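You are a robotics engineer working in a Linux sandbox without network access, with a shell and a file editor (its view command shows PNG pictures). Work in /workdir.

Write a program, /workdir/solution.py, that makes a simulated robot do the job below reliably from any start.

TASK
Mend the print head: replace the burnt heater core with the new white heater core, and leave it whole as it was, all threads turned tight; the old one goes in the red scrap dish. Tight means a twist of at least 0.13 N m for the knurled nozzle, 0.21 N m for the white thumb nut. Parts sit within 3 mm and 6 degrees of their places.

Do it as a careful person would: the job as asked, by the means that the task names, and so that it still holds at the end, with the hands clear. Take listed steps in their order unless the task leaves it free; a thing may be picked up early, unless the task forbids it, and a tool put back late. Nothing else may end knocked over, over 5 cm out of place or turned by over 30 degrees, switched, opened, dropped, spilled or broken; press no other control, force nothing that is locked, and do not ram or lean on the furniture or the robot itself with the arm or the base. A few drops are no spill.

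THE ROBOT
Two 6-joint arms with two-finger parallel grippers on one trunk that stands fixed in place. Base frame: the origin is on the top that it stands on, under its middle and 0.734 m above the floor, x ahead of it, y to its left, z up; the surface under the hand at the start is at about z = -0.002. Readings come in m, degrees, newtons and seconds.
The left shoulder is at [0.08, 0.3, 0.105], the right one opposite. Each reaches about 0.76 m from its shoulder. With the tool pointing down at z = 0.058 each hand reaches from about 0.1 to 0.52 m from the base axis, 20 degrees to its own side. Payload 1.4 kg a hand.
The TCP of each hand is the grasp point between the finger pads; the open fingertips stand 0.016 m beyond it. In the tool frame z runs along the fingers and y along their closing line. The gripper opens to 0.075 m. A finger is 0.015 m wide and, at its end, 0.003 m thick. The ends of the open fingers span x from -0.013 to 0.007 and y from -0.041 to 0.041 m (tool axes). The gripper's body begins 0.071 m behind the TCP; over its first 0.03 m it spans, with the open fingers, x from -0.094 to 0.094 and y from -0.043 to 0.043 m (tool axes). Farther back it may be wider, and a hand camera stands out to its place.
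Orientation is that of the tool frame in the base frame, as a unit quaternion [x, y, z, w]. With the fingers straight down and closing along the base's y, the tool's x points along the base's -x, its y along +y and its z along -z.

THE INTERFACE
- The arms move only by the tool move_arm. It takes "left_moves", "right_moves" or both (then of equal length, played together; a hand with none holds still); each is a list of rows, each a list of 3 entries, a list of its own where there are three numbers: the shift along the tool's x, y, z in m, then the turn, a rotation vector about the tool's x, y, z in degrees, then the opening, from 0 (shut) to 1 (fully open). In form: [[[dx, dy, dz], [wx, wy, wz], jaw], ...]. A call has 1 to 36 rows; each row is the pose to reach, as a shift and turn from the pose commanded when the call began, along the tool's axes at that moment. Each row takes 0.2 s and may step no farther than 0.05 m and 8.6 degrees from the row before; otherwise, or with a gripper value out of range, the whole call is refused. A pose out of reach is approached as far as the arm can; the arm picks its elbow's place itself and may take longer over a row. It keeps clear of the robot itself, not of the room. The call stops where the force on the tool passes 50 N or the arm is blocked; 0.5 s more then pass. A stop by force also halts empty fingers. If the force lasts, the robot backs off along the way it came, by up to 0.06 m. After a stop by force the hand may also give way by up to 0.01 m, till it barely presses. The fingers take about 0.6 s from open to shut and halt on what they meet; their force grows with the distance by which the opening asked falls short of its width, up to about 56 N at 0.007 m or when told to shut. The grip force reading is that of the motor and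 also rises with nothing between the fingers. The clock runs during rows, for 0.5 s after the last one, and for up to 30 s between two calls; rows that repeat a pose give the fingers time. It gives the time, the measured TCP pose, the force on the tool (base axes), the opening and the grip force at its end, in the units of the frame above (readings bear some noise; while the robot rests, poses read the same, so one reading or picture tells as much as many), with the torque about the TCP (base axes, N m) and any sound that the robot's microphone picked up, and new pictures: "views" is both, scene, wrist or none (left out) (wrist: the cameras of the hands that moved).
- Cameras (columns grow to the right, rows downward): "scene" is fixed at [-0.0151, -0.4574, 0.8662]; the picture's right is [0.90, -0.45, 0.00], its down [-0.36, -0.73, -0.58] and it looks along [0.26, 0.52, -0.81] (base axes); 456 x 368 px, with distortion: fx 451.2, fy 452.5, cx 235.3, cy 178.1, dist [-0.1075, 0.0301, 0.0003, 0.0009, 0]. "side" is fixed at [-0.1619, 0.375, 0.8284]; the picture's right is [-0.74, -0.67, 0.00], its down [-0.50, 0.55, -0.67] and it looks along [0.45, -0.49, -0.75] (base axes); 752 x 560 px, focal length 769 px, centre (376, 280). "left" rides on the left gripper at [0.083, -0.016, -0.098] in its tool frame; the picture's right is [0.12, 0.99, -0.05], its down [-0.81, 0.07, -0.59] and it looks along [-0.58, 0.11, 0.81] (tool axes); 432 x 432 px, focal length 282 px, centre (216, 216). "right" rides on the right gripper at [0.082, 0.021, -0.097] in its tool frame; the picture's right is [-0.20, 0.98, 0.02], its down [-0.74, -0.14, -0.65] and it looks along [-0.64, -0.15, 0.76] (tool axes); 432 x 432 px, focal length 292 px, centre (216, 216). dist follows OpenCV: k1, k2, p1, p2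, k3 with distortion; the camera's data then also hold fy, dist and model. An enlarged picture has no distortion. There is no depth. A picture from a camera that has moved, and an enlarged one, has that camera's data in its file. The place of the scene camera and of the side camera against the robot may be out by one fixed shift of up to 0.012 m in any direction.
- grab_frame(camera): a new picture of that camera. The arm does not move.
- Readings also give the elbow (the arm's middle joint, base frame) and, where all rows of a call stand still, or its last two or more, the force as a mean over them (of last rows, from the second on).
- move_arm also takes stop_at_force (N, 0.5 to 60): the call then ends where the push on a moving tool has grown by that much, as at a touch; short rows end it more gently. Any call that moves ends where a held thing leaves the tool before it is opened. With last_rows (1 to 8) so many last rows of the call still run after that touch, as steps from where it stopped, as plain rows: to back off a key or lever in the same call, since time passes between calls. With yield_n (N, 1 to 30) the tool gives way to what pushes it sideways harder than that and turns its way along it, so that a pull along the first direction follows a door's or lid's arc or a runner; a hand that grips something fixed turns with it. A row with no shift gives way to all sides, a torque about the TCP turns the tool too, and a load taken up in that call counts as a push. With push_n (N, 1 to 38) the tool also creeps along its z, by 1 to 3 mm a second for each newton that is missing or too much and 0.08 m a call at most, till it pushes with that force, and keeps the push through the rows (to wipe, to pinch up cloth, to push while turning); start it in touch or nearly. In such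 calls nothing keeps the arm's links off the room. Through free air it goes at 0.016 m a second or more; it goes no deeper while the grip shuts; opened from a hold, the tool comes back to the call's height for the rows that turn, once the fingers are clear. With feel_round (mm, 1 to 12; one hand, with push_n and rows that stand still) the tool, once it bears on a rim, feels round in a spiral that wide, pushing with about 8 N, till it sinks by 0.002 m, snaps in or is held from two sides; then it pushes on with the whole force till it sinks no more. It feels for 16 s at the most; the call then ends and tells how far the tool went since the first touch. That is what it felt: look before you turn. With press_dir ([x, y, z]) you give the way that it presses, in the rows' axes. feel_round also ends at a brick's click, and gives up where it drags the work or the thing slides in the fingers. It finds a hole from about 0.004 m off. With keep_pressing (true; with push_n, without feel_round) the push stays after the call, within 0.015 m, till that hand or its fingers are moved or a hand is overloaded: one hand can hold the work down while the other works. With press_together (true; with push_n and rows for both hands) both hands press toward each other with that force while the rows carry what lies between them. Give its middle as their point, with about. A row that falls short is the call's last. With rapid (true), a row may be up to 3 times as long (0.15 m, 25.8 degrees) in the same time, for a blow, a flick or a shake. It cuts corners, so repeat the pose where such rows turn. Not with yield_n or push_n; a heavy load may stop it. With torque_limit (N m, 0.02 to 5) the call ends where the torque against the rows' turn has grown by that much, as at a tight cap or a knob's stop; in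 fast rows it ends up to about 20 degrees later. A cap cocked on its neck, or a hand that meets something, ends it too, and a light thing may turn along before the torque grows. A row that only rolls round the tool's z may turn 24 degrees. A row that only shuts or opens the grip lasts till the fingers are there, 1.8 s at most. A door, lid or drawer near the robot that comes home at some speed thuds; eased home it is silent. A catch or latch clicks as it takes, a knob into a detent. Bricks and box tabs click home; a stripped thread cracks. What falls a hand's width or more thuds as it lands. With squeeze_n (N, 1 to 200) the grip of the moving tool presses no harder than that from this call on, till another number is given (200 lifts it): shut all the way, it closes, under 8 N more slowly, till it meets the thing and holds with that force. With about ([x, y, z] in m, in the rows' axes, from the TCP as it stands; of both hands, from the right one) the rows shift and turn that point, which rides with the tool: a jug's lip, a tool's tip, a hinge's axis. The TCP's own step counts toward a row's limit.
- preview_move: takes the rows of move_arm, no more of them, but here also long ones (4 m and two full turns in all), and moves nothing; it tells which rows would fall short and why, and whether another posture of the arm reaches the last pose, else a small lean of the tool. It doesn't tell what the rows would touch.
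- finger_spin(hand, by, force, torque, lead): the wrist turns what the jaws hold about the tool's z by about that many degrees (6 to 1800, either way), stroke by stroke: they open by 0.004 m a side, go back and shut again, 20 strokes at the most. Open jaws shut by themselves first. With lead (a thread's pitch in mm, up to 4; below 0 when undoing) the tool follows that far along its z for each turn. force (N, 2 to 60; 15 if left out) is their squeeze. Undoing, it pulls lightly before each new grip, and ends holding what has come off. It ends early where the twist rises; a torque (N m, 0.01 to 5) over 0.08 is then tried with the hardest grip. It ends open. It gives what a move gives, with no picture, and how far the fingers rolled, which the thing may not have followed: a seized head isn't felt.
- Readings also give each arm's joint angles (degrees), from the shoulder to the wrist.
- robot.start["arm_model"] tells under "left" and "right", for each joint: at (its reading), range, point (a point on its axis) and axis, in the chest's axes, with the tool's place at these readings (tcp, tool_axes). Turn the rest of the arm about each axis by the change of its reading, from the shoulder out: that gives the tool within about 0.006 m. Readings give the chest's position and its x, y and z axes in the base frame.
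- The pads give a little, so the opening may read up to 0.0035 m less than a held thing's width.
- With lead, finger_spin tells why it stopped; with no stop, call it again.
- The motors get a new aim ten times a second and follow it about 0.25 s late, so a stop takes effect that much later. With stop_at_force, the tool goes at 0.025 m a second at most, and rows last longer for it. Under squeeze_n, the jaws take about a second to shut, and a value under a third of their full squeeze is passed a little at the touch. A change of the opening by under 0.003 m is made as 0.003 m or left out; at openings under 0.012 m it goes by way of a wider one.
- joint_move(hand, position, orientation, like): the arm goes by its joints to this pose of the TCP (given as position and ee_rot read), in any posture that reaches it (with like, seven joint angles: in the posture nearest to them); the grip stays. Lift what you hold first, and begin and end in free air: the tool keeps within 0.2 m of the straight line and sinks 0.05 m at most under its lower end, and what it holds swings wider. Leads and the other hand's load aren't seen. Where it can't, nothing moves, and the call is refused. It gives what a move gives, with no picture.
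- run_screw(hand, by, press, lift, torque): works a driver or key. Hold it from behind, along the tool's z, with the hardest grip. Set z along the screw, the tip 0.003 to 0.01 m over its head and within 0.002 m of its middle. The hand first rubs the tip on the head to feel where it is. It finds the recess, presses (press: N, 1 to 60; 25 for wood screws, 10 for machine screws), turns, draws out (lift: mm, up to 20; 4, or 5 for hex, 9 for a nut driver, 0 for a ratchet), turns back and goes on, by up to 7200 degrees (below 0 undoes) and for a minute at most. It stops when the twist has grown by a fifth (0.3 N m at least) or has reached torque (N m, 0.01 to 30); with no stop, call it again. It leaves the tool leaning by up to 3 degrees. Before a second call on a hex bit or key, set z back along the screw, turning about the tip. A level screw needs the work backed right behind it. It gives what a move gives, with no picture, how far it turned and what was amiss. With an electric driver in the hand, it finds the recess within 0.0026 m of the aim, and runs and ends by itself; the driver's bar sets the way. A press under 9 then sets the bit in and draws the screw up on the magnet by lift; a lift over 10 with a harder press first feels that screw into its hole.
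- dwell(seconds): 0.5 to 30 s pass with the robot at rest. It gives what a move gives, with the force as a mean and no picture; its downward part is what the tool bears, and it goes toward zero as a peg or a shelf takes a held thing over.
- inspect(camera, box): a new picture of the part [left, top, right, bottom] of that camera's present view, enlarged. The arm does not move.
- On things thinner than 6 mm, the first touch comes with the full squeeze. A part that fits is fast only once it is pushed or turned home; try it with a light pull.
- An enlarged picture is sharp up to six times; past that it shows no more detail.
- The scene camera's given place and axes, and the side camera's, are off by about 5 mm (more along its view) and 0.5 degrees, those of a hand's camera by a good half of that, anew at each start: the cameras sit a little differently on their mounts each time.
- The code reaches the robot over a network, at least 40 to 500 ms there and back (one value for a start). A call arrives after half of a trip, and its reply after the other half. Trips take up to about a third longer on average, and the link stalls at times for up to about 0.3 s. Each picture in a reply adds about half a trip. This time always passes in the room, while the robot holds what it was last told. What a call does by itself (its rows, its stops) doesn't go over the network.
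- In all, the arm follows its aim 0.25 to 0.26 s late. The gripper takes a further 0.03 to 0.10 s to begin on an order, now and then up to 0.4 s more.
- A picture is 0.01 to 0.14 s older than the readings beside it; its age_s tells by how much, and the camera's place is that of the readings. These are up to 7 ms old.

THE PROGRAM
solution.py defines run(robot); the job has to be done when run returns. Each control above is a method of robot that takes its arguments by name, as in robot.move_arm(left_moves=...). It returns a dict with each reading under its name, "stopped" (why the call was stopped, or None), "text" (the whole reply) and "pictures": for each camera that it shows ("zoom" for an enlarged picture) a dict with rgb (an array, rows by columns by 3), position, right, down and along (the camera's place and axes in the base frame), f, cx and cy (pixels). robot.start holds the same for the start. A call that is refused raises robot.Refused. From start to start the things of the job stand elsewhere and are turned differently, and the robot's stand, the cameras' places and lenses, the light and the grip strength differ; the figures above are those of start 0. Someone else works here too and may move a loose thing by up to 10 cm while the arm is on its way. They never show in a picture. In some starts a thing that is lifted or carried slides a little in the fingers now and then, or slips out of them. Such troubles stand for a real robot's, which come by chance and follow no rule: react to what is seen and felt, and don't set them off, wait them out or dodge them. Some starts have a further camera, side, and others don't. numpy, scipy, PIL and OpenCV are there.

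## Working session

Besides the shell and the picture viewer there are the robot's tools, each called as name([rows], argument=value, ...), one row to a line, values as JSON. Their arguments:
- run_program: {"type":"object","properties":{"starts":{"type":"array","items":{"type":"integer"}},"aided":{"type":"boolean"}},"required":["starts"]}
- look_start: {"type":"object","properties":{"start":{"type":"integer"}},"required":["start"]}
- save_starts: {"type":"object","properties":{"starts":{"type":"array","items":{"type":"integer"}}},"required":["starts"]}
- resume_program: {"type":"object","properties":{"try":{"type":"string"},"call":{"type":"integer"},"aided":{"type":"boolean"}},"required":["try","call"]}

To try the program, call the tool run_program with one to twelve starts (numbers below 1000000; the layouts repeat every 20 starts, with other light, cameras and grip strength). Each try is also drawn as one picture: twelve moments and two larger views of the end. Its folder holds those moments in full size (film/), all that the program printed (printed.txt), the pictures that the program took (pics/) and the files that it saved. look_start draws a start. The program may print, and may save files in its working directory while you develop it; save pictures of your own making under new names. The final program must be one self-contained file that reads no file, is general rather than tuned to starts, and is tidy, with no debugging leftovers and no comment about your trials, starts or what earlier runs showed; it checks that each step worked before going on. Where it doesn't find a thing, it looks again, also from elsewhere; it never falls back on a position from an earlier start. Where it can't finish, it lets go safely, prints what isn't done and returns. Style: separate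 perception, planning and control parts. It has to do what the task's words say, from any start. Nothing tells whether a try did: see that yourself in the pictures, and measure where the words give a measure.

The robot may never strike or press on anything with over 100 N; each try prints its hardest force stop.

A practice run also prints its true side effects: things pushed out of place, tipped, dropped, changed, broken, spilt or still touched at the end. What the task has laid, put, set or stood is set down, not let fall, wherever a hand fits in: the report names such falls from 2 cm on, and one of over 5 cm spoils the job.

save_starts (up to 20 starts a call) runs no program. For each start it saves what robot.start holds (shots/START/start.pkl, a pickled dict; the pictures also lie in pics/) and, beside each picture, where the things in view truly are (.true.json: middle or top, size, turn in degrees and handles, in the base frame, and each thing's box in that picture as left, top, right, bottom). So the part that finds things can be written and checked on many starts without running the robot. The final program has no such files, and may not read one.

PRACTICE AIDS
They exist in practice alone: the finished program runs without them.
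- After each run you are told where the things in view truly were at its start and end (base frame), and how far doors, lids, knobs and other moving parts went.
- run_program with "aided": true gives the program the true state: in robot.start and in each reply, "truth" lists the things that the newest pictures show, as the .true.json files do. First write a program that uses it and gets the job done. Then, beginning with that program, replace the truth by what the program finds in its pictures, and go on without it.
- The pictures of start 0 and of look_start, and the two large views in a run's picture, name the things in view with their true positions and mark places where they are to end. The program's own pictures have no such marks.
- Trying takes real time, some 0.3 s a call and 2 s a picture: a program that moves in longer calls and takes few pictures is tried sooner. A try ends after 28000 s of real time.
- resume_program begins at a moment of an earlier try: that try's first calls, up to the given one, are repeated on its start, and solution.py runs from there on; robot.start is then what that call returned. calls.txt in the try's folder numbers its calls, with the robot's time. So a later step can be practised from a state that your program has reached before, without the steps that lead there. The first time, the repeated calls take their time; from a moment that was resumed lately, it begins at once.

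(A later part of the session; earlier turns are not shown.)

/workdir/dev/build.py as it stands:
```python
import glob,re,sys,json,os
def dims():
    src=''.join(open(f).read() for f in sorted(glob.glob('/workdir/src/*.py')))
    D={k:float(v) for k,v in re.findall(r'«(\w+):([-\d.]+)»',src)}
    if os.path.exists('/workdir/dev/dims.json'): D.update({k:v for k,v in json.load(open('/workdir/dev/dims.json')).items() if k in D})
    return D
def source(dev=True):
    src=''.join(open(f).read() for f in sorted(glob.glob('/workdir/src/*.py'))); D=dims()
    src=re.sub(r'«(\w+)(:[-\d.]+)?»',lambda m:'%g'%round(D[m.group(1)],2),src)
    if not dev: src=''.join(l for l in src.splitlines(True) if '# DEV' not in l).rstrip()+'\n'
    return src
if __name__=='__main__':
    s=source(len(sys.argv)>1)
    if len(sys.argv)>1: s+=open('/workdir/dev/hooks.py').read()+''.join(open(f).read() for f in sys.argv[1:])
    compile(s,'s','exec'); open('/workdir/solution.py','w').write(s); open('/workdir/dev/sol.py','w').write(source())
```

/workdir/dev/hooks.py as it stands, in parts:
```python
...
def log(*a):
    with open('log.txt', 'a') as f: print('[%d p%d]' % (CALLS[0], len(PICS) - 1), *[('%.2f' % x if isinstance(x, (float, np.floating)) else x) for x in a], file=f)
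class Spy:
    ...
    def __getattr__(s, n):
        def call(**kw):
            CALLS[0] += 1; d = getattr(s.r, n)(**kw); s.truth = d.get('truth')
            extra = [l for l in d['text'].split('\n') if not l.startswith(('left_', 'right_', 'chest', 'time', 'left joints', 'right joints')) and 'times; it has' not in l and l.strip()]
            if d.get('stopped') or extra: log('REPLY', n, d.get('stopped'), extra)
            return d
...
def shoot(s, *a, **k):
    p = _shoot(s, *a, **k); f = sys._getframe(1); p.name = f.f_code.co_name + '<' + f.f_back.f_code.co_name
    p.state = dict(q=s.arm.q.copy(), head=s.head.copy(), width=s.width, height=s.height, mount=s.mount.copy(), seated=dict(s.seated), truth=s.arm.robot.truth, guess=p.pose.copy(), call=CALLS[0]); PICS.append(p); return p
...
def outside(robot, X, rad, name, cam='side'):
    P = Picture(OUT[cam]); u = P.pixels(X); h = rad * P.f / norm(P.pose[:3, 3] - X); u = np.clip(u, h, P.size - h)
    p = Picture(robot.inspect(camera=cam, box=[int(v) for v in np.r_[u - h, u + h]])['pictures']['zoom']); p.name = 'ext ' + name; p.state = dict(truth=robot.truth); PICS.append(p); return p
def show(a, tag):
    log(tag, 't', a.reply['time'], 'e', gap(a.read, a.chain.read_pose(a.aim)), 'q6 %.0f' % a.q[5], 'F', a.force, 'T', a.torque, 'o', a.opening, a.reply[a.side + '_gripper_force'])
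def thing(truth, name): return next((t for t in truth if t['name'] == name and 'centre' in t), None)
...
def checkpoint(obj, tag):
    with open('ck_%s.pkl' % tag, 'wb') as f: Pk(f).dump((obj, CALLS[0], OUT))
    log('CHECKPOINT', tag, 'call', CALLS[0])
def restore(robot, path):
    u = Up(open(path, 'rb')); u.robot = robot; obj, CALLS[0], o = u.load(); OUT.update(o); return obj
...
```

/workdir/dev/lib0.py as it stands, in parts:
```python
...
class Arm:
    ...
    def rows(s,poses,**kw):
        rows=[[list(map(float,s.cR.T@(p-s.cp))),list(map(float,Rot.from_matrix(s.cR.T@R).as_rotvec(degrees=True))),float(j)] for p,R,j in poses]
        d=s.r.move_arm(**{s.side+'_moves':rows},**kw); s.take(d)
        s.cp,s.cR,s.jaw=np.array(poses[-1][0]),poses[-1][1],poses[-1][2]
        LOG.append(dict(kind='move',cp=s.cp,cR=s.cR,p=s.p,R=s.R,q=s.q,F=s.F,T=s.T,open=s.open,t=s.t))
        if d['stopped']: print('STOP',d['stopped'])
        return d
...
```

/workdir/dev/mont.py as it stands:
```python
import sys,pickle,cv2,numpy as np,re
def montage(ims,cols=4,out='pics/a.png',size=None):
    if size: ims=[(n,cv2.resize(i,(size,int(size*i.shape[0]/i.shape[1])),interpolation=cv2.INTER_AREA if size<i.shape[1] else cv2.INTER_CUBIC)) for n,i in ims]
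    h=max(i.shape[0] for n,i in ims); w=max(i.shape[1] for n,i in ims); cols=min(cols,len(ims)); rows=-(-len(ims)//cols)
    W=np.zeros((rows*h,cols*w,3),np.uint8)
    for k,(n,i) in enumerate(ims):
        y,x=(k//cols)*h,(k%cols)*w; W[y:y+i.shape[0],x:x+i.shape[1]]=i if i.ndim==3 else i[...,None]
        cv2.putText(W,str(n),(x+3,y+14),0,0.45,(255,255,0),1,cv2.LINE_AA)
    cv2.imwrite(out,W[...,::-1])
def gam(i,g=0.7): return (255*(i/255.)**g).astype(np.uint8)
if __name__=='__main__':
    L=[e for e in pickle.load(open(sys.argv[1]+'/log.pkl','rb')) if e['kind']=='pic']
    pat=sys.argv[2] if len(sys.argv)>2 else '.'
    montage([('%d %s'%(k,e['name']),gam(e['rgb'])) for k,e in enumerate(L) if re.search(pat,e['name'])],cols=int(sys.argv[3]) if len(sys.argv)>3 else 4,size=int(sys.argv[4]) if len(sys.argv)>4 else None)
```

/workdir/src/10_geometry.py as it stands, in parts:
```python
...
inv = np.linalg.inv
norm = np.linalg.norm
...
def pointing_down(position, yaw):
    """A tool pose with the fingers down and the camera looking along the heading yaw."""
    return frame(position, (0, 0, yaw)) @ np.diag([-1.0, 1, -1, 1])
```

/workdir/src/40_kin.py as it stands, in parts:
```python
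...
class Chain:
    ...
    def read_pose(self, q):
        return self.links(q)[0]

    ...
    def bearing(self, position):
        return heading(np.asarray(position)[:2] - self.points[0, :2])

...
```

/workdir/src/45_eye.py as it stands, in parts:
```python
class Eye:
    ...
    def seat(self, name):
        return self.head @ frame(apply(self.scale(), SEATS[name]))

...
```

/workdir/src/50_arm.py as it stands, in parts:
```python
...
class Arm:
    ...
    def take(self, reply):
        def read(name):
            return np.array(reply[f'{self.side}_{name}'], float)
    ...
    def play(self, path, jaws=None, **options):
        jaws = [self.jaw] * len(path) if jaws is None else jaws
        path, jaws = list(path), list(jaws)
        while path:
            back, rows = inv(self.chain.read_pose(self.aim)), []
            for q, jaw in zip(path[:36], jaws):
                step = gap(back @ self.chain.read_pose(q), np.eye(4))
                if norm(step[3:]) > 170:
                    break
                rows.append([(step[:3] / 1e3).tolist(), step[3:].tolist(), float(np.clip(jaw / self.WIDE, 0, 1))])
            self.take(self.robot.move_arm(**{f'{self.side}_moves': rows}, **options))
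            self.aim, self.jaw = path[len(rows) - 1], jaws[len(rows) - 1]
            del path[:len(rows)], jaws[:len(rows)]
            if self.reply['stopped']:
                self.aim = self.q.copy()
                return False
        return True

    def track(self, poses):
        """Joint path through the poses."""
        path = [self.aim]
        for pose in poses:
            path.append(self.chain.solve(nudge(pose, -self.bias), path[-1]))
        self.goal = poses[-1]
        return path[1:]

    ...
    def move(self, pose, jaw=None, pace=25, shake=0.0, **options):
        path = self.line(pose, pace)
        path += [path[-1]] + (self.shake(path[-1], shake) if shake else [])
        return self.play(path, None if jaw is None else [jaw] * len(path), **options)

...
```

```bash
cd /workdir; R=$(ls -d runs/* | tail -1); cat $R/log.txt; tail -1 $R/calls.txt; python3 dev/mont.py $R '^main|ext' 4 400
```

```text
[2 p-1] REPLY grab_frame None ['taken']
[2 p0] mount [-0.41 -2.29 -0.47  0.06 -0.01 -0.  ] 0.91
[4 p1] mount [-0.2  -0.05  0.11  0.   -0.   -0.  ] 0.96
[6 p1] REPLY grab_frame None ['taken']
[6 p2] 0.96 [  6.09 -10.18 -20.09  -2.64   3.54  -1.03] 0.94
[7 p3] look 0.98 [  5.93 -10.34 -20.85  -2.49   3.35  -0.99] 0.93
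[9 p4] look 0.86 [-3.64 -0.99 -0.36 -0.04  0.4  -0.09] 0.94
[9 p4] cal [-1.65  0.42  0.69  1.57 -0.99  0.97] [-0.    0.01  0.19  0.69  0.54  0.  ] 100.66 98.19 [285.88 -15.88  -4.68]
[11 p5] look 0.89 [ 0.13 -0.09  0.23 -0.02 -0.08  0.04] 0.98
[11 p5] cal [-1.35  0.27  1.14  1.27 -0.96  0.79] [0.   0.01 0.2  0.67 0.5  0.  ] 100.76 98.24 [284.11 -15.2   -5.9 ]
[13 p6] look 0.96 [ 1.59  0.29  0.26 -0.32  0.13 -0.14] 0.99
[13 p6] cal [-1.14  1.19  0.11  1.93 -0.94  1.52] [ 0.   -0.02  0.17  0.72  0.77 -0.  ] 100.81 98.74 [284.02 -12.65  -4.61]
[15 p7] look 0.97 [ 0.8   0.01  0.28 -0.34 -0.15 -0.14] 0.99
[15 p7] cal [-0.94  0.99 -0.    2.25 -0.88  1.66] [ 0.   -0.02  0.17  0.76  1.   -0.  ] 101.04 99.06 [282.42 -12.63  -3.53]
[17 p8] look 0.98 [ 0.33 -0.35  0.53 -0.09 -0.07 -0.06] 0.99
[17 p8] cal [-0.78  0.88 -0.01  2.54 -0.86  1.64] [ 0.   -0.03  0.16  0.69  1.02 -0.  ] 101.20 99.16 [280.92 -12.81  -2.37]
[17 p8] [[-0.45 -0.02 -0.16  0.12 -0.15  0.11]
 [-0.2   0.11 -0.2   0.13  0.21  0.02]
 [-0.05 -0.14 -0.2   0.09 -0.03  0.11]
 [ 0.01  0.23  0.17 -0.14  0.16 -0.06]
 [ 0.49  0.1   0.07 -0.25 -0.1  -0.1 ]
 [ 0.23 -0.3   0.33 -0.07 -0.05 -0.05]]
[17 p8] CHECKPOINT survey call 17
[19 p9] look 0.96 [ 0.34  0.62  0.73 -0.01 -0.22  0.03] 0.99
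[19 p9] servo err [ 0.02  0.67 -1.01 -0.18 -0.1   0.01]
[21 p10] look 0.96 [ 0.37  0.32  0.63  0.02 -0.19 -0.09] 0.99
[21 p10] servo err [-0.66 -0.98 -0.66 -0.25  0.04 -0.1 ]
[24 p12] look 0.96 [ 0.93  0.43  0.91  0.07 -0.16 -0.1 ] 0.99
[24 p12] servo err [-0.09 -0.47 -1.29 -0.21  0.07 -0.12]
[26 p13] look 0.95 [ 0.98  0.26  0.83  0.04 -0.14 -0.19] 0.99
[26 p13] servo err [-0.33 -0.73 -1.62 -0.35  0.21 -0.21]
[28 p14] look 0.95 [ 0.59  0.59  0.93  0.01 -0.15 -0.06] 0.99
[28 p14] servo err [-0.34 -0.32 -1.2  -0.27 -0.03  0.04]
[30 p15] look 0.96 [ 0.48  0.95  0.97  0.03 -0.14  0.03] 0.99
[30 p15] servo err [-0.75 -0.54 -0.35 -0.25 -0.01  0.13]
[31 p16] CHECKPOINT nut call 31
[31 p16] pre t 66.90 e [-0.63 -0.9  -0.44 -0.27 -0.03  0.02] q6 43 F [-1.3 -0.6  0.2] T [0.04 0.03 0.  ] o 35.90 0.10
[32 p16] grip t 70.40 e [-0.23 -0.5  -0.34 -0.27 -0.03  0.02] q6 43 F [-0.9  -0.54 -0.13] T [ 0.08 -0.05 -0.01] o 21.50 33.40
[35 p18] turn -48 t 73.10 e [-0.27 -0.26 -0.24 -0.06  0.14 -0.49] q6 42 F [-0.5 -0.1  0. ] T [-0.04 -0.04 -0.04] o 21.50 33.50
[36 p18] turn -46 t 74.40 e [-0.78  0.31 -0.19  0.12  0.07 -0.89] q6 40 F [ 0.4 -0.2  0.5] T [ 0.02  0.07 -0.05] o 21.50 33.50
[37 p18] turn -44 t 75.80 e [-0.49 -0.12 -0.14  0.28  0.11 -0.81] q6 38 F [-0.7  1.3  0.4] T [-0.21  0.04 -0.03] o 21.50 33.20
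[38 p18] turn -42 t 77.20 e [-0.9   0.25 -0.2   0.08  0.35 -0.4 ] q6 36 F [-0.2  0.3  0.5] T [-0.18  0.04 -0.04] o 21.50 34.00
[39 p18] turn -40 t 78.60 e [-0.61  0.11 -0.06  0.27  0.18 -1.02] q6 35 F [1.5 3.1 2.5] T [-0.34  0.03 -0.06] o 21.50 33.10
[40 p18] turn -36 t 79.90 e [-0.73  0.13 -0.19  0.25  0.24 -0.64] q6 31 F [0.4 1.5 1.8] T [-0.31  0.06 -0.06] o 21.50 33.70
[41 p18] turn -30 t 81.30 e [-0.75 -0.01 -0.2   0.16  0.32 -0.84] q6 26 F [-1.2 -0.8 -0.7] T [-0.14  0.02 -0.06] o 21.50 33.40
[42 p18] turn -20 t 82.80 e [-0.57  0.12 -0.03  0.1   0.2  -0.77] q6 17 F [-0.2 -0.1 -0.5] T [-0.16 -0.02 -0.04] o 21.50 33.30
[43 p18] turn 0 t 84.60 e [-0.46  0.04 -0.01  0.09  0.15 -0.76] q6 -1 F [0.3 1.8 1.5] T [-0.19 -0.11 -0.01] o 21.50 33.00
[44 p18] turn 25 t 86.60 e [-1.11 -0.08  0.37  0.05  0.02 -0.46] q6 -23 F [-3.3 -2.8  0.2] T [ 0.04 -0.03 -0.06] o 21.50 33.10
[45 p18] turn 50 t 88.60 e [ 0.18 -0.26  0.53  0.05 -0.14 -0.93] q6 -45 F [0.9 0.3 1.5] T [ 0.13 -0.36 -0.07] o 21.50 32.90
[47 p18] back t 94.50 e [-0.75 -1.14 -1.59 -0.48  0.33  0.01] q6 43 F [-1.4 -1.4 -0.3] T [-0.01  0.05  0.03] o 32.60 0.10
[48 p19] {'name': 'white thumb nut', 'centre': [0.295, -0.058, 0.097], 'size': [0.022, 0.022, 0.013], 'yaw': -81.0, 'tilt': 0, 'foot_top_z': [0.091, 0.103]}
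[49 p19] grip t 97.30 e [-0.35 -0.44 -1.29 -0.13  0.33  0.02] q6 43 F [-0.74 -0.21 -0.24] T [ 0.01  0.03 -0.01] o 21.10 14.90
[50 p19] turn 0 t 100.10 e [-0.66  0.14 -1.01 -0.12  0.31 -0.51] q6 -1 F [0.4 1.1 0.5] T [-0.08 -0.19 -0.06] o 21.10 14.70
[51 p19] turn 50 t 102.90 e [-0.02 -0.16 -0.47  0.17  0.18 -0.34] q6 -46 F [1.4 0.7 1.4] T [-0.04  0.11 -0.05] o 21.10 14.30
[53 p19] back t 108.60 e [-0.35 -0.64 -1.79 -0.37  0.32  0.35] q6 43 F [-1.1 -0.6 -0.8] T [-0.02  0.01  0.04] o 32.20 0.20
[54 p20] {'name': 'white thumb nut', 'centre': [0.295, -0.058, 0.097], 'size': [0.022, 0.022, 0.013], 'yaw': 18.0, 'tilt': 0, 'foot_top_z': [0.091, 0.104]}
[55 p20] grip t 111.50 e [-0.15 -0.14 -1.19 -0.13  0.33  0.02] q6 43 F [-0.45  0.13  0.24] T [-0.04  0.09  0.  ] o 21.10 14.90
[56 p20] turn 0 t 114.20 e [-0.26 -0.26 -0.81 -0.01  0.11 -0.92] q6 -1 F [-0.6 -0.3  0.2] T [-0.16 -0.08  0.01] o 21.10 15.00
[57 p20] turn 50 t 117.00 e [ 0.18  0.04 -0.37 -0.13 -0.   -0.84] q6 -46 F [ 1.4  0.6 -0.5] T [-0.08 -0.06 -0.01] o 21.10 14.40
[59 p20] back t 122.70 e [-0.55 -0.84 -0.99 -0.37  0.21  0.35] q6 43 F [ 0.3  1.4 -0.3] T [-0.02 -0.01  0.04] o 32.20 0.00
[60 p21] {'name': 'white thumb nut', 'centre': [0.295, -0.058, 0.097], 'size': [0.022, 0.022, 0.013], 'yaw': 117.0, 'tilt': 0, 'foot_top_z': [0.091, 0.104]}
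[61 p21] grip t 125.50 e [-0.15 -0.14 -1.19 -0.02  0.1   0.13] q6 43 F [0.52 0.51 0.36] T [-0.02  0.02  0.03] o 21.50 15.90
[62 p21] turn 0 t 128.30 e [-0.26 -0.06 -1.11  0.03  0.25 -0.65] q6 -1 F [ 0.2 -0.3 -0.1] T [-0.04 -0.01 -0.02] o 21.50 15.50
[63 p21] turn 50 t 131.10 e [-0.12  0.04 -0.67  0.1   0.1  -0.76] q6 -46 F [0.7 1.6 2.4] T [-0.12  0.09 -0.08] o 21.50 15.60
[65 p21] back t 136.80 e [-1.35 -1.14 -1.29 -0.37  0.32  0.35] q6 43 F [-0.5 -1.5 -0.3] T [-0.02  0.02  0.01] o 32.60 0.10
[66 p22] {'name': 'white thumb nut', 'centre': [0.295, -0.058, 0.098], 'size': [0.022, 0.022, 0.013], 'yaw': -144.0, 'tilt': 0, 'foot_top_z': [0.091, 0.104]}
[66 p22] CHECKPOINT end call 66
[66 p22] real s 127.99 cpu 4.79
66 137.3 s inspect
```

View /workdir/pics/a.png

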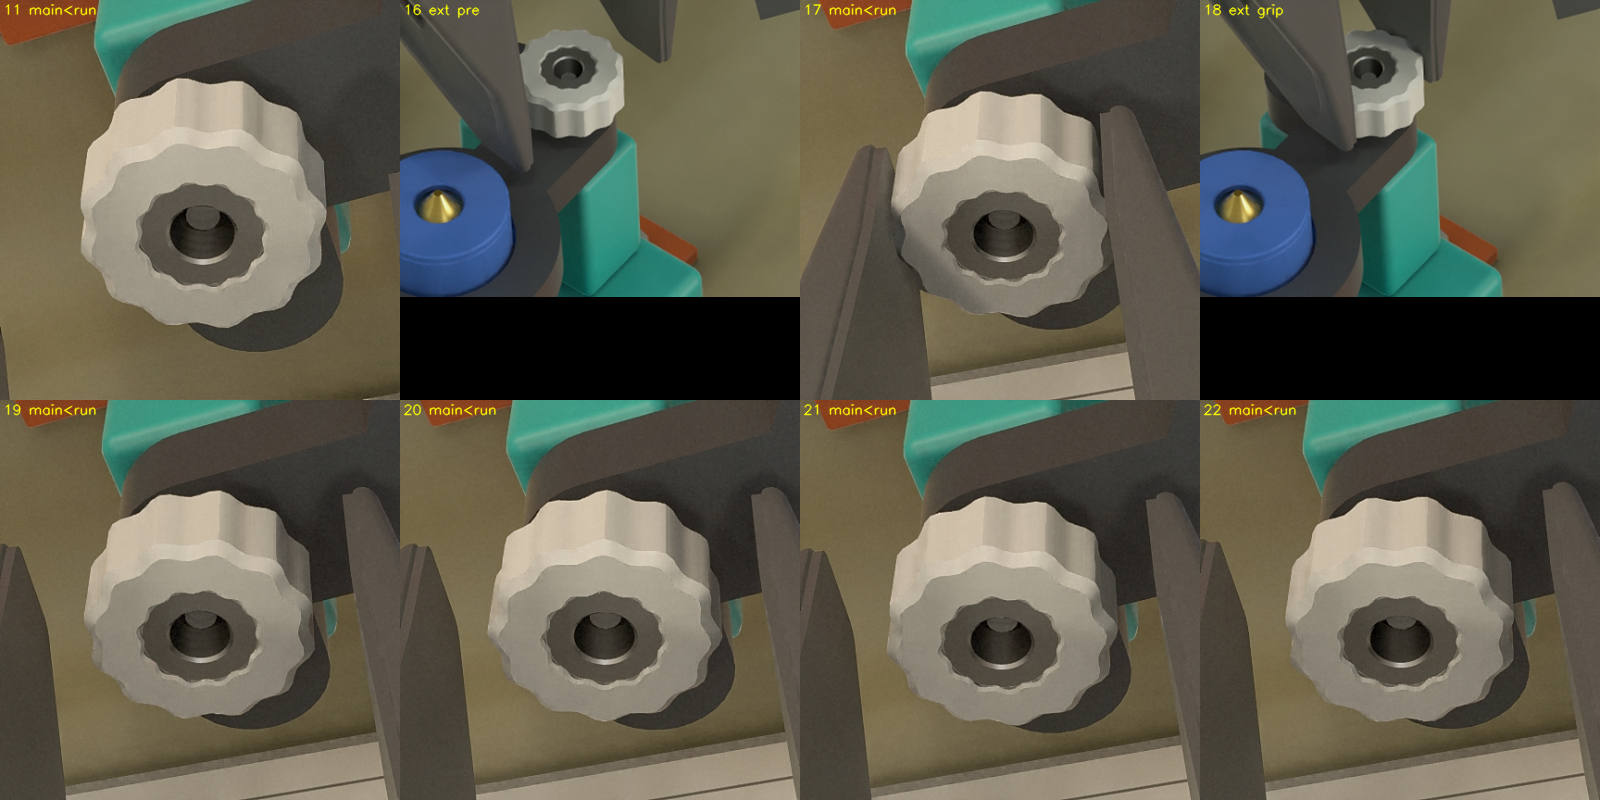

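```bash
cd /workdir; sed -i "s/and l.strip()\]/and l.strip() not in ('', 'taken')]/" dev/hooks.py; sed -n '1,/^def main/p' dev/exp1.py | head -n -1 > dev/expc.py; cat > dev/exp2.py <<'E'
def main(robot):
    eye=restore(robot,'/workdir/runs/007_start0/ck_end.pkl'); a=eye.arm
    N=eye.seat('nut')[:3,3]; az=a.chain.bearing(N); G=N+[0,0,16+5]
    a.move(pointing_down(G,az)); show(a,'pre')
    for k in range(7):
        d=robot.finger_spin(hand=a.side,by=-540,lead=-0.8); a.take(d); show(a,'spin'); eye.shoot(N+[0,0,8],20); log(thing(robot.truth,'white thumb nut'))
        if a.opening<23: break
    outside(robot,N,30,'off')
    checkpoint(eye,'end')
E
python3 dev/build.py dev/expc.py dev/exp2.py
```

```text
(no output)
```

resume_program(try="007_start0", call=66, aided=true)

```text
start 0: the program ran to its end; ended at 370 s after 8 calls; force stops 0; side effects: the hand isn't clear of ph nut; ph nut was turned back after it was tightened; picture: runs/008_start0/film.png
truly, at the start (base frame, m): white heater core middle [0.224, 0.083, 0.004], turned 162.0 degrees; black fan duct middle [0.293, -0.03, 0.085], turned -84.0 degrees; knurled nozzle middle [0.291, -0.017, 0.095], turned -168.0 degrees; silicone cover middle [0.291, -0.017, 0.088], turned -84.0 degrees; white thumb nut middle [0.295, -0.058, 0.097], turned 180.0 degrees; red scrap dish top [0.216, -0.106, 0.002], turned 23.0 degrees; fan bracket middle [0.341, 0.295, 0.007], turned -15.0 degrees; yellow thumb nut middle [0.251, 0.264, 0.004], turned -116.0 degrees; yellow thumb nut middle [0.25, 0.361, 0.004], turned -100.0 degrees; control board leaflet middle [0.554, 0.507, 0.141], turned -84.0 degrees; blue heat sink middle [0.203, 0.44, 0.011], turned -63.0 degrees; red scrap dish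 middle [0.216, -0.106, 0.01], turned 23.0 degrees; print head leaflet middle [0.513, 0.003, 0.141], turned -87.0 degrees; heat sink strip middle [0.166, 0.507, 0.001], turned -63.0 degrees; stepper driver middle [0.365, 0.614, 0.003], turned -84.0 degrees; stepper driver middle [0.311, 0.616, 0.003], turned -119.0 degrees
truly, at the end (base frame, m): white heater core middle [0.224, 0.083, 0.004], turned 162.0 degrees; black fan duct middle [0.293, -0.03, 0.085], turned -84.0 degrees; knurled nozzle middle [0.291, -0.017, 0.095], turned -168.0 degrees; silicone cover middle [0.291, -0.017, 0.088], turned -85.0 degrees; white thumb nut middle [0.295, -0.058, 0.098], turned -44.0 degrees; red scrap dish top [0.216, -0.106, 0.002], turned 23.0 degrees; fan bracket middle [0.341, 0.295, 0.007], turned -15.0 degrees; red scrap dish middle [0.216, -0.106, 0.01], turned 23.0 degrees; yellow thumb nut middle [0.251, 0.264, 0.004], turned -116.0 degrees; yellow thumb nut middle [0.25, 0.361, 0.004], turned -100.0 degrees; print head leaflet middle [0.513, 0.003, 0.141], turned -87.0 degrees; control board leaflet middle [0.554, 0.507, 0.141], turned -84.0 degrees; blue heat sink middle [0.203, 0.44, 0.011], turned -63.0 degrees; heat sink strip middle [0.166, 0.507, 0.001], turned -63.0 degrees; stepper driver middle [0.365, 0.614, 0.003], turned -84.0 degrees; stepper driver middle [0.311, 0.616, 0.003], turned -119.0 degrees
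```

```bash
cd /workdir; R=$(ls -d runs/* | tail -1); echo $R; cat $R/log.txt; tail -1 $R/calls.txt; python3 dev/mont.py $R '^main|ext' 4 300
```

```text
runs/008_start0
[67 p-1] pre t 140.30 e [-0.13 -0.82 -0.31  0.02 -0.01 -0.25] q6 -2 F [-1.8 -1.7 -1. ] T [ 0.06  0.03 -0.03] o 32.60 0.00
[68 p-1] REPLY finger_spin None ['fingers rolled: -102.0', 'strokes: 4']
[68 p-1] spin t 209.60 e [ -5.23  -8.22   5.59  -7.85  -0.5  108.43] q6 -103 F [-0.72 -1.37  1.57] T [0.03 0.07 0.  ] o 74.70 0.10
[69 p0] {'name': 'white thumb nut', 'centre': [0.295, -0.058, 0.098], 'size': [0.022, 0.022, 0.013], 'yaw': -44.0, 'tilt': 0, 'foot_top_z': [0.091, 0.104]}
[70 p0] REPLY finger_spin None ['fingers rolled: -3.0', 'strokes: 3']
[70 p0] spin t 294.50 e [ -4.83  -6.62  11.79 -10.07  -0.08 123.27] q6 -117 F [-0.41 -2.35  0.8 ] T [-0.05 -0.05  0.03] o 74.70 0.10
[71 p1] {'name': 'white thumb nut', 'centre': [0.295, -0.058, 0.098], 'size': [0.022, 0.022, 0.013], 'yaw': -44.0, 'tilt': 0, 'foot_top_z': [0.091, 0.104]}
[72 p1] REPLY finger_spin the grip shut on nothing ['fingers rolled: -1.0', 'strokes: 1', 'stopped: the grip shut on nothing']
[72 p1] spin t 368.70 e [ -2.93   9.48  19.79  -8.57  -4.37 124.08] q6 -118 F [-0.25 -0.4  -0.29] T [-0.05  0.04 -0.01] o 0.70 0.10
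[73 p2] {'name': 'white thumb nut', 'centre': [0.295, -0.058, 0.098], 'size': [0.022, 0.022, 0.013], 'yaw': -44.0, 'tilt': 0, 'foot_top_z': [0.091, 0.104]}
[74 p3] CHECKPOINT end call 74
[74 p3] real s 289.44 cpu 0.56
74 369.8 s inspect
```

```bash
cd /workdir
python3 - <<'E'
s=open('src/50_arm.py').read()
s=s.replace("""            back, rows = inv(self.chain.read_pose(self.aim)), []
""","""            back, rows, turn = inv(self.chain.read_pose(self.aim)), [], np.zeros(3)
""").replace("""                if norm(step[3:]) > 170:
                    break
                rows.append([(step[:3] / 1e3).tolist(), step[3:].tolist(), float(np.clip(jaw / self.WIDE, 0, 1))])
""","""                turn = step[3:] * (1 - 360 / norm(step[3:])) if norm(step[3:] - turn) > 180 else step[3:]
                rows.append([(step[:3] / 1e3).tolist(), turn.tolist(), float(np.clip(jaw / self.WIDE, 0, 1))])
""")
open('src/50_arm.py','w').write(s)
E
cat >> dev/expc.py <<'E'
def sweep(a,G,y0,y1,dz,per):
    n=int(np.ceil(abs(y1-y0)/per)); return a.track([pointing_down(G+[0,0,dz*i/n],y0+(y1-y0)*i/n) for i in range(1,n+1)])
def unscrew(eye,name,G,span,tname,pitch=0.8,n=20,wide=30):
    a=eye.arm; robot=a.robot; az=a.chain.bearing(G); G=G.copy()
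    a.move(pointing_down(G,az-span),jaw=wide)
    for k in range(n):
        dz=pitch*2*span/360
        P=[a.aim]+sweep(a,G,az-span,az+span,dz,15); a.play(P,[0]*len(P),rapid=True,squeeze_n=40 if k==0 else 20); G[2]+=dz; show(a,'turned'); z=a.read[2,3]
        a.play(a.track([pointing_down(G+[0,0,5],az+span)])); log('   pull',a.read[2,3]-z,a.force)
        if a.read[2,3]-z>3.8: return G
        q=a.track([pointing_down(G,az+span)])*2; P=q+sweep(a,G,az+span,az-span,0,24); a.play(P,[0]+[wide]*(len(P)-1),rapid=True)
        if k%3==0: eye.shoot(G-[0,0,12],20); t=thing(robot.truth,tname); log('   ',t['yaw'],t['foot_top_z'])
E
cat > dev/exp2.py <<'E'
def main(robot):
    eye=restore(robot,'/workdir/runs/007_start0/ck_end.pkl'); a=eye.arm
    N=eye.seat('nut')[:3,3]; az=a.chain.bearing(N); G=N+[0,0,16+5]
    G=unscrew(eye,'nut',G,105,'white thumb nut')
    eye.shoot(G-[0,0,12],20); outside(robot,N,30,'off'); log(thing(robot.truth,'white thumb nut'))
    checkpoint(eye,'end')
E
python3 dev/build.py dev/expc.py dev/exp2.py
```

```text
(no output)
```

resume_program(try="007_start0", call=66, aided=true)

```text
start 0: the program ran to its end; ended at 239 s after 37 calls; force stops 0; side effects: ph nut is still touched; picture: runs/009_start0/film.png
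truly, at the start (base frame, m): white heater core middle [0.224, 0.083, 0.004], turned 162.0 degrees; black fan duct middle [0.293, -0.03, 0.085], turned -84.0 degrees; knurled nozzle middle [0.291, -0.017, 0.095], turned -168.0 degrees; silicone cover middle [0.291, -0.017, 0.088], turned -84.0 degrees; white thumb nut middle [0.295, -0.058, 0.097], turned 180.0 degrees; red scrap dish top [0.216, -0.106, 0.002], turned 23.0 degrees; fan bracket middle [0.341, 0.295, 0.007], turned -15.0 degrees; yellow thumb nut middle [0.251, 0.264, 0.004], turned -116.0 degrees; yellow thumb nut middle [0.25, 0.361, 0.004], turned -100.0 degrees; control board leaflet middle [0.554, 0.507, 0.141], turned -84.0 degrees; blue heat sink middle [0.203, 0.44, 0.011], turned -63.0 degrees; red scrap dish middle [0.216, -0.106, 0.01], turned 23.0 degrees; print head leaflet middle [0.513, 0.003, 0.141], turned -87.0 degrees; heat sink strip middle [0.166, 0.507, 0.001], turned -63.0 degrees; stepper driver middle [0.365, 0.614, 0.003], turned -84.0 degrees; stepper driver middle [0.311, 0.616, 0.003], turned -119.0 degrees
truly, at the end (base frame, m): white heater core middle [0.224, 0.083, 0.004], turned 162.0 degrees; black fan duct middle [0.293, -0.03, 0.085], turned -84.0 degrees; knurled nozzle middle [0.291, -0.017, 0.095], turned -168.0 degrees; silicone cover middle [0.291, -0.017, 0.088], turned -84.0 degrees; white thumb nut middle [0.295, -0.058, 0.102], turned 151.0 degrees; red scrap dish top [0.216, -0.106, 0.002], turned 23.0 degrees; fan bracket middle [0.341, 0.295, 0.007], turned -15.0 degrees; red scrap dish middle [0.216, -0.106, 0.01], turned 23.0 degrees; yellow thumb nut middle [0.251, 0.264, 0.004], turned -116.0 degrees; yellow thumb nut middle [0.25, 0.361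, 0.004], turned -100.0 degrees; print head leaflet middle [0.513, 0.003, 0.141], turned -87.0 degrees; control board leaflet middle [0.554, 0.507, 0.141], turned -84.0 degrees; blue heat sink middle [0.203, 0.44, 0.011], turned -63.0 degrees; heat sink strip middle [0.166, 0.507, 0.001], turned -63.0 degrees; stepper driver middle [0.365, 0.614, 0.003], turned -84.0 degrees; stepper driver middle [0.311, 0.616, 0.003], turned -119.0 degrees
ile "solution.py", line 568, in play
    self.take(self.robot.move_arm(**{f'{self.side}_moves': rows}, **options))
              ~~~~~~~~~~~~~~~~~~~^^^^^^^^^^^^^^^^^^^^^^^^^^^^^^^^^^^^^^^^^^^
  File "solution.py", line 613, in call
    CALLS[0] += 1; d = getattr(s.r, n)(**kw); s.truth = d.get('truth')
                       ~~~~~~~~~~~~~~~^^^^^^
           ~~~~~~~~~~~~^^
Refused: row 1 steps farther than a row can; nothing moved
```

```bash
cd /workdir; R=$(ls -d runs/* | tail -1); echo $R; cat $R/log.txt; tail -1 $R/calls.txt; python3 dev/mont.py $R '.' 5 300
```

```text
runs/009_start0
[68 p-1] turned t 144.80 e [ 0.56  0.07  0.35 -0.02 -0.11 -0.53] q6 -99 F [-0.8 -0.3  1.9] T [ 0.36 -0.19 -0.04] o 21.50 33.50
[69 p-1]    pull 0.40 [-0.5 -2.1 -5.1]
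[71 p0]     65.00 [0.092, 0.105]
[72 p0] turned t 154.80 e [-0.04  0.48 -0.62 -0.11  0.03 -0.53] q6 -99 F [1.1 1.9 0.9] T [ 0.25 -0.01 -0.06] o 21.50 17.20
[73 p0]    pull 0.40 [-0.8 -0.3 -2.8]
[75 p0] turned t 163.90 e [ 0.27  0.39  0.01 -0.07  0.24 -0.16] q6 -99 F [ 0.   0.4 -0.8] T [ 0.05 -0.01 -0.04] o 21.50 16.30
[76 p0]    pull -0.10 [-2.5 -4.9 -7.6]
[78 p0] turned t 173.40 e [ 0.28  0.6  -0.05 -0.14 -0.09 -0.42] q6 -99 F [ 0.2  0.4 -0.7] T [ 0.16  0.04 -0.08] o 21.50 16.80
[79 p0]    pull 0.30 [ 1.2  0.2 -4.3]
[81 p1]     -27.00 [0.093, 0.106]
[82 p1] turned t 183.50 e [ 1.49 -0.49  0.18 -0.05 -0.22 -0.53] q6 -99 F [1.7 4.4 2.8] T [-0.17  0.22 -0.07] o 21.50 16.10
[83 p1]    pull 0.00 [-1.6 -3.6 -5.3]
[85 p1] turned t 192.70 e [ 0.59  0.02 -0.09  0.11 -0.02 -0.52] q6 -99 F [0.7 2.4 0.7] T [-0.03 -0.05 -0.08] o 21.50 16.90
[86 p1]    pull 0.00 [-3.1 -1.7 -4.9]
[88 p1] turned t 201.80 e [-0.1   0.63 -0.46  0.16  0.2  -0.4 ] q6 -99 F [2.3 4.3 1.9] T [ 0.04  0.04 -0.04] o 21.50 16.40
[89 p1]    pull 0.20 [-0.5 -1.8 -4. ]
[91 p2]     -119.00 [0.094, 0.107]
[92 p2] turned t 211.50 e [ 0.41  0.14 -0.22 -0.03 -0.12 -0.19] q6 -99 F [-0.3 -0.6 -0.2] T [ 0.31 -0.07 -0.04] o 21.50 16.60
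[93 p2]    pull 0.20 [ 1.6  0.4 -2.1]
[95 p2] turned t 220.80 e [ 0.92  0.15 -0.39  0.05  0.22 -0.41] q6 -99 F [0.9 2.2 2. ] T [ 0.    0.06 -0.08] o 21.50 16.80
[96 p2]    pull 1.60 [-1.  -1.3 -2.2]
[98 p2] turned t 229.80 e [ 0.42  0.16 -0.86  0.24  0.05 -0.18] q6 -99 F [3.8 3.6 2.2] T [ 0.01 -0.01 -0.02] o 21.50 16.80
[99 p2]    pull 3.80 [-2.1 -3.6 -2.2]
[101 p3]     149.00 [0.095, 0.108]
[102 p3] REPLY move_arm stopped in row 10 (right hand): the held thing left the tool; the commanded pose is now the measured one ['stopped in row 10 (right hand): the held thing left the tool; the commanded pose is now the measured one']
[102 p3] turned t 238.60 e [ 0.  0.  0. -0.  0. -0.] q6 -16 F [-1.1  0.7 -0.7] T [ 0.03  0.03 -0.08] o 4.80 1.10
[103 p3] Traceback (most recent call last):
  File "solution.py", line 643, in run
    try: main(robot)
         ~~~~^^^^^^^
  File "solution.py", line 683, in main
    G=unscrew(eye,'nut',G,105,'white thumb nut')
  File "solution.py", line 676, in unscrew
    a.play(a.track([pointing_down(G+[0,0,5],az+span)])); log('   pull',a.read[2,3]-z,a.force)
    ~~~~~~^^^^^^^^^^^^^^^^^^^^^^^^^^^^^^^^^^^^^^^^^^^^^
  File "solution.py", line 568, in play
    self.take(self.robot.move_arm(**{f'{self.side}_moves': rows}, **options))
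              ~~~~~~~~~~~~~~~~~~~^^^^^^^^^^^^^^^^^^^^^^^^^^^^^^^^^^^^^^^^^^^
  File "solution.py", line 613, in call
    CALLS[0] += 1; d = getattr(s.r, n)(**kw); s.truth = d.get('truth')
                       ~~~~~~~~~~~~~~~^^^^^^
           ~~~~~~~~~~~~^^
Refused: row 1 steps farther than a row can; nothing moved

[103 p3] real s 95.30 cpu 0.84
102 238.6 s move_arm
```

```bash
cd /workdir && ls src dev runs && wc -l src/* dev/*.py
```

```text
dev:
build.py
bundle.py
cal1.pkl
cal2.pkl
exp1.py
exp2.py
expc.py
hooks.py
lib0.py
model0.py
mont.py
sol.py
t1.py
t2.py
t3.py
t4.py
vis0.py

runs:
002_start0
003_start0
005_start0
005_start16
005_start8
006_start0
007_start0
008_start0
009_start0

src:
10_geometry.py
20_models.py
21_shapes.py
30_tracker.py
40_kin.py
45_eye.py
50_arm.py
   75 src/10_geometry.py
   44 src/20_models.py
   61 src/21_shapes.py
  175 src/30_tracker.py
   82 src/40_kin.py
   92 src/45_eye.py
   73 src/50_arm.py
   15 dev/build.py
   50 dev/bundle.py
   33 dev/exp1.py
    6 dev/exp2.py
   33 dev/expc.py
   44 dev/hooks.py
   91 dev/lib0.py
   38 dev/model0.py
   14 dev/mont.py
  602 dev/sol.py
   11 dev/t1.py
   23 dev/t2.py
   30 dev/t3.py
   22 dev/t4.py
  116 dev/vis0.py
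 1730 total
```

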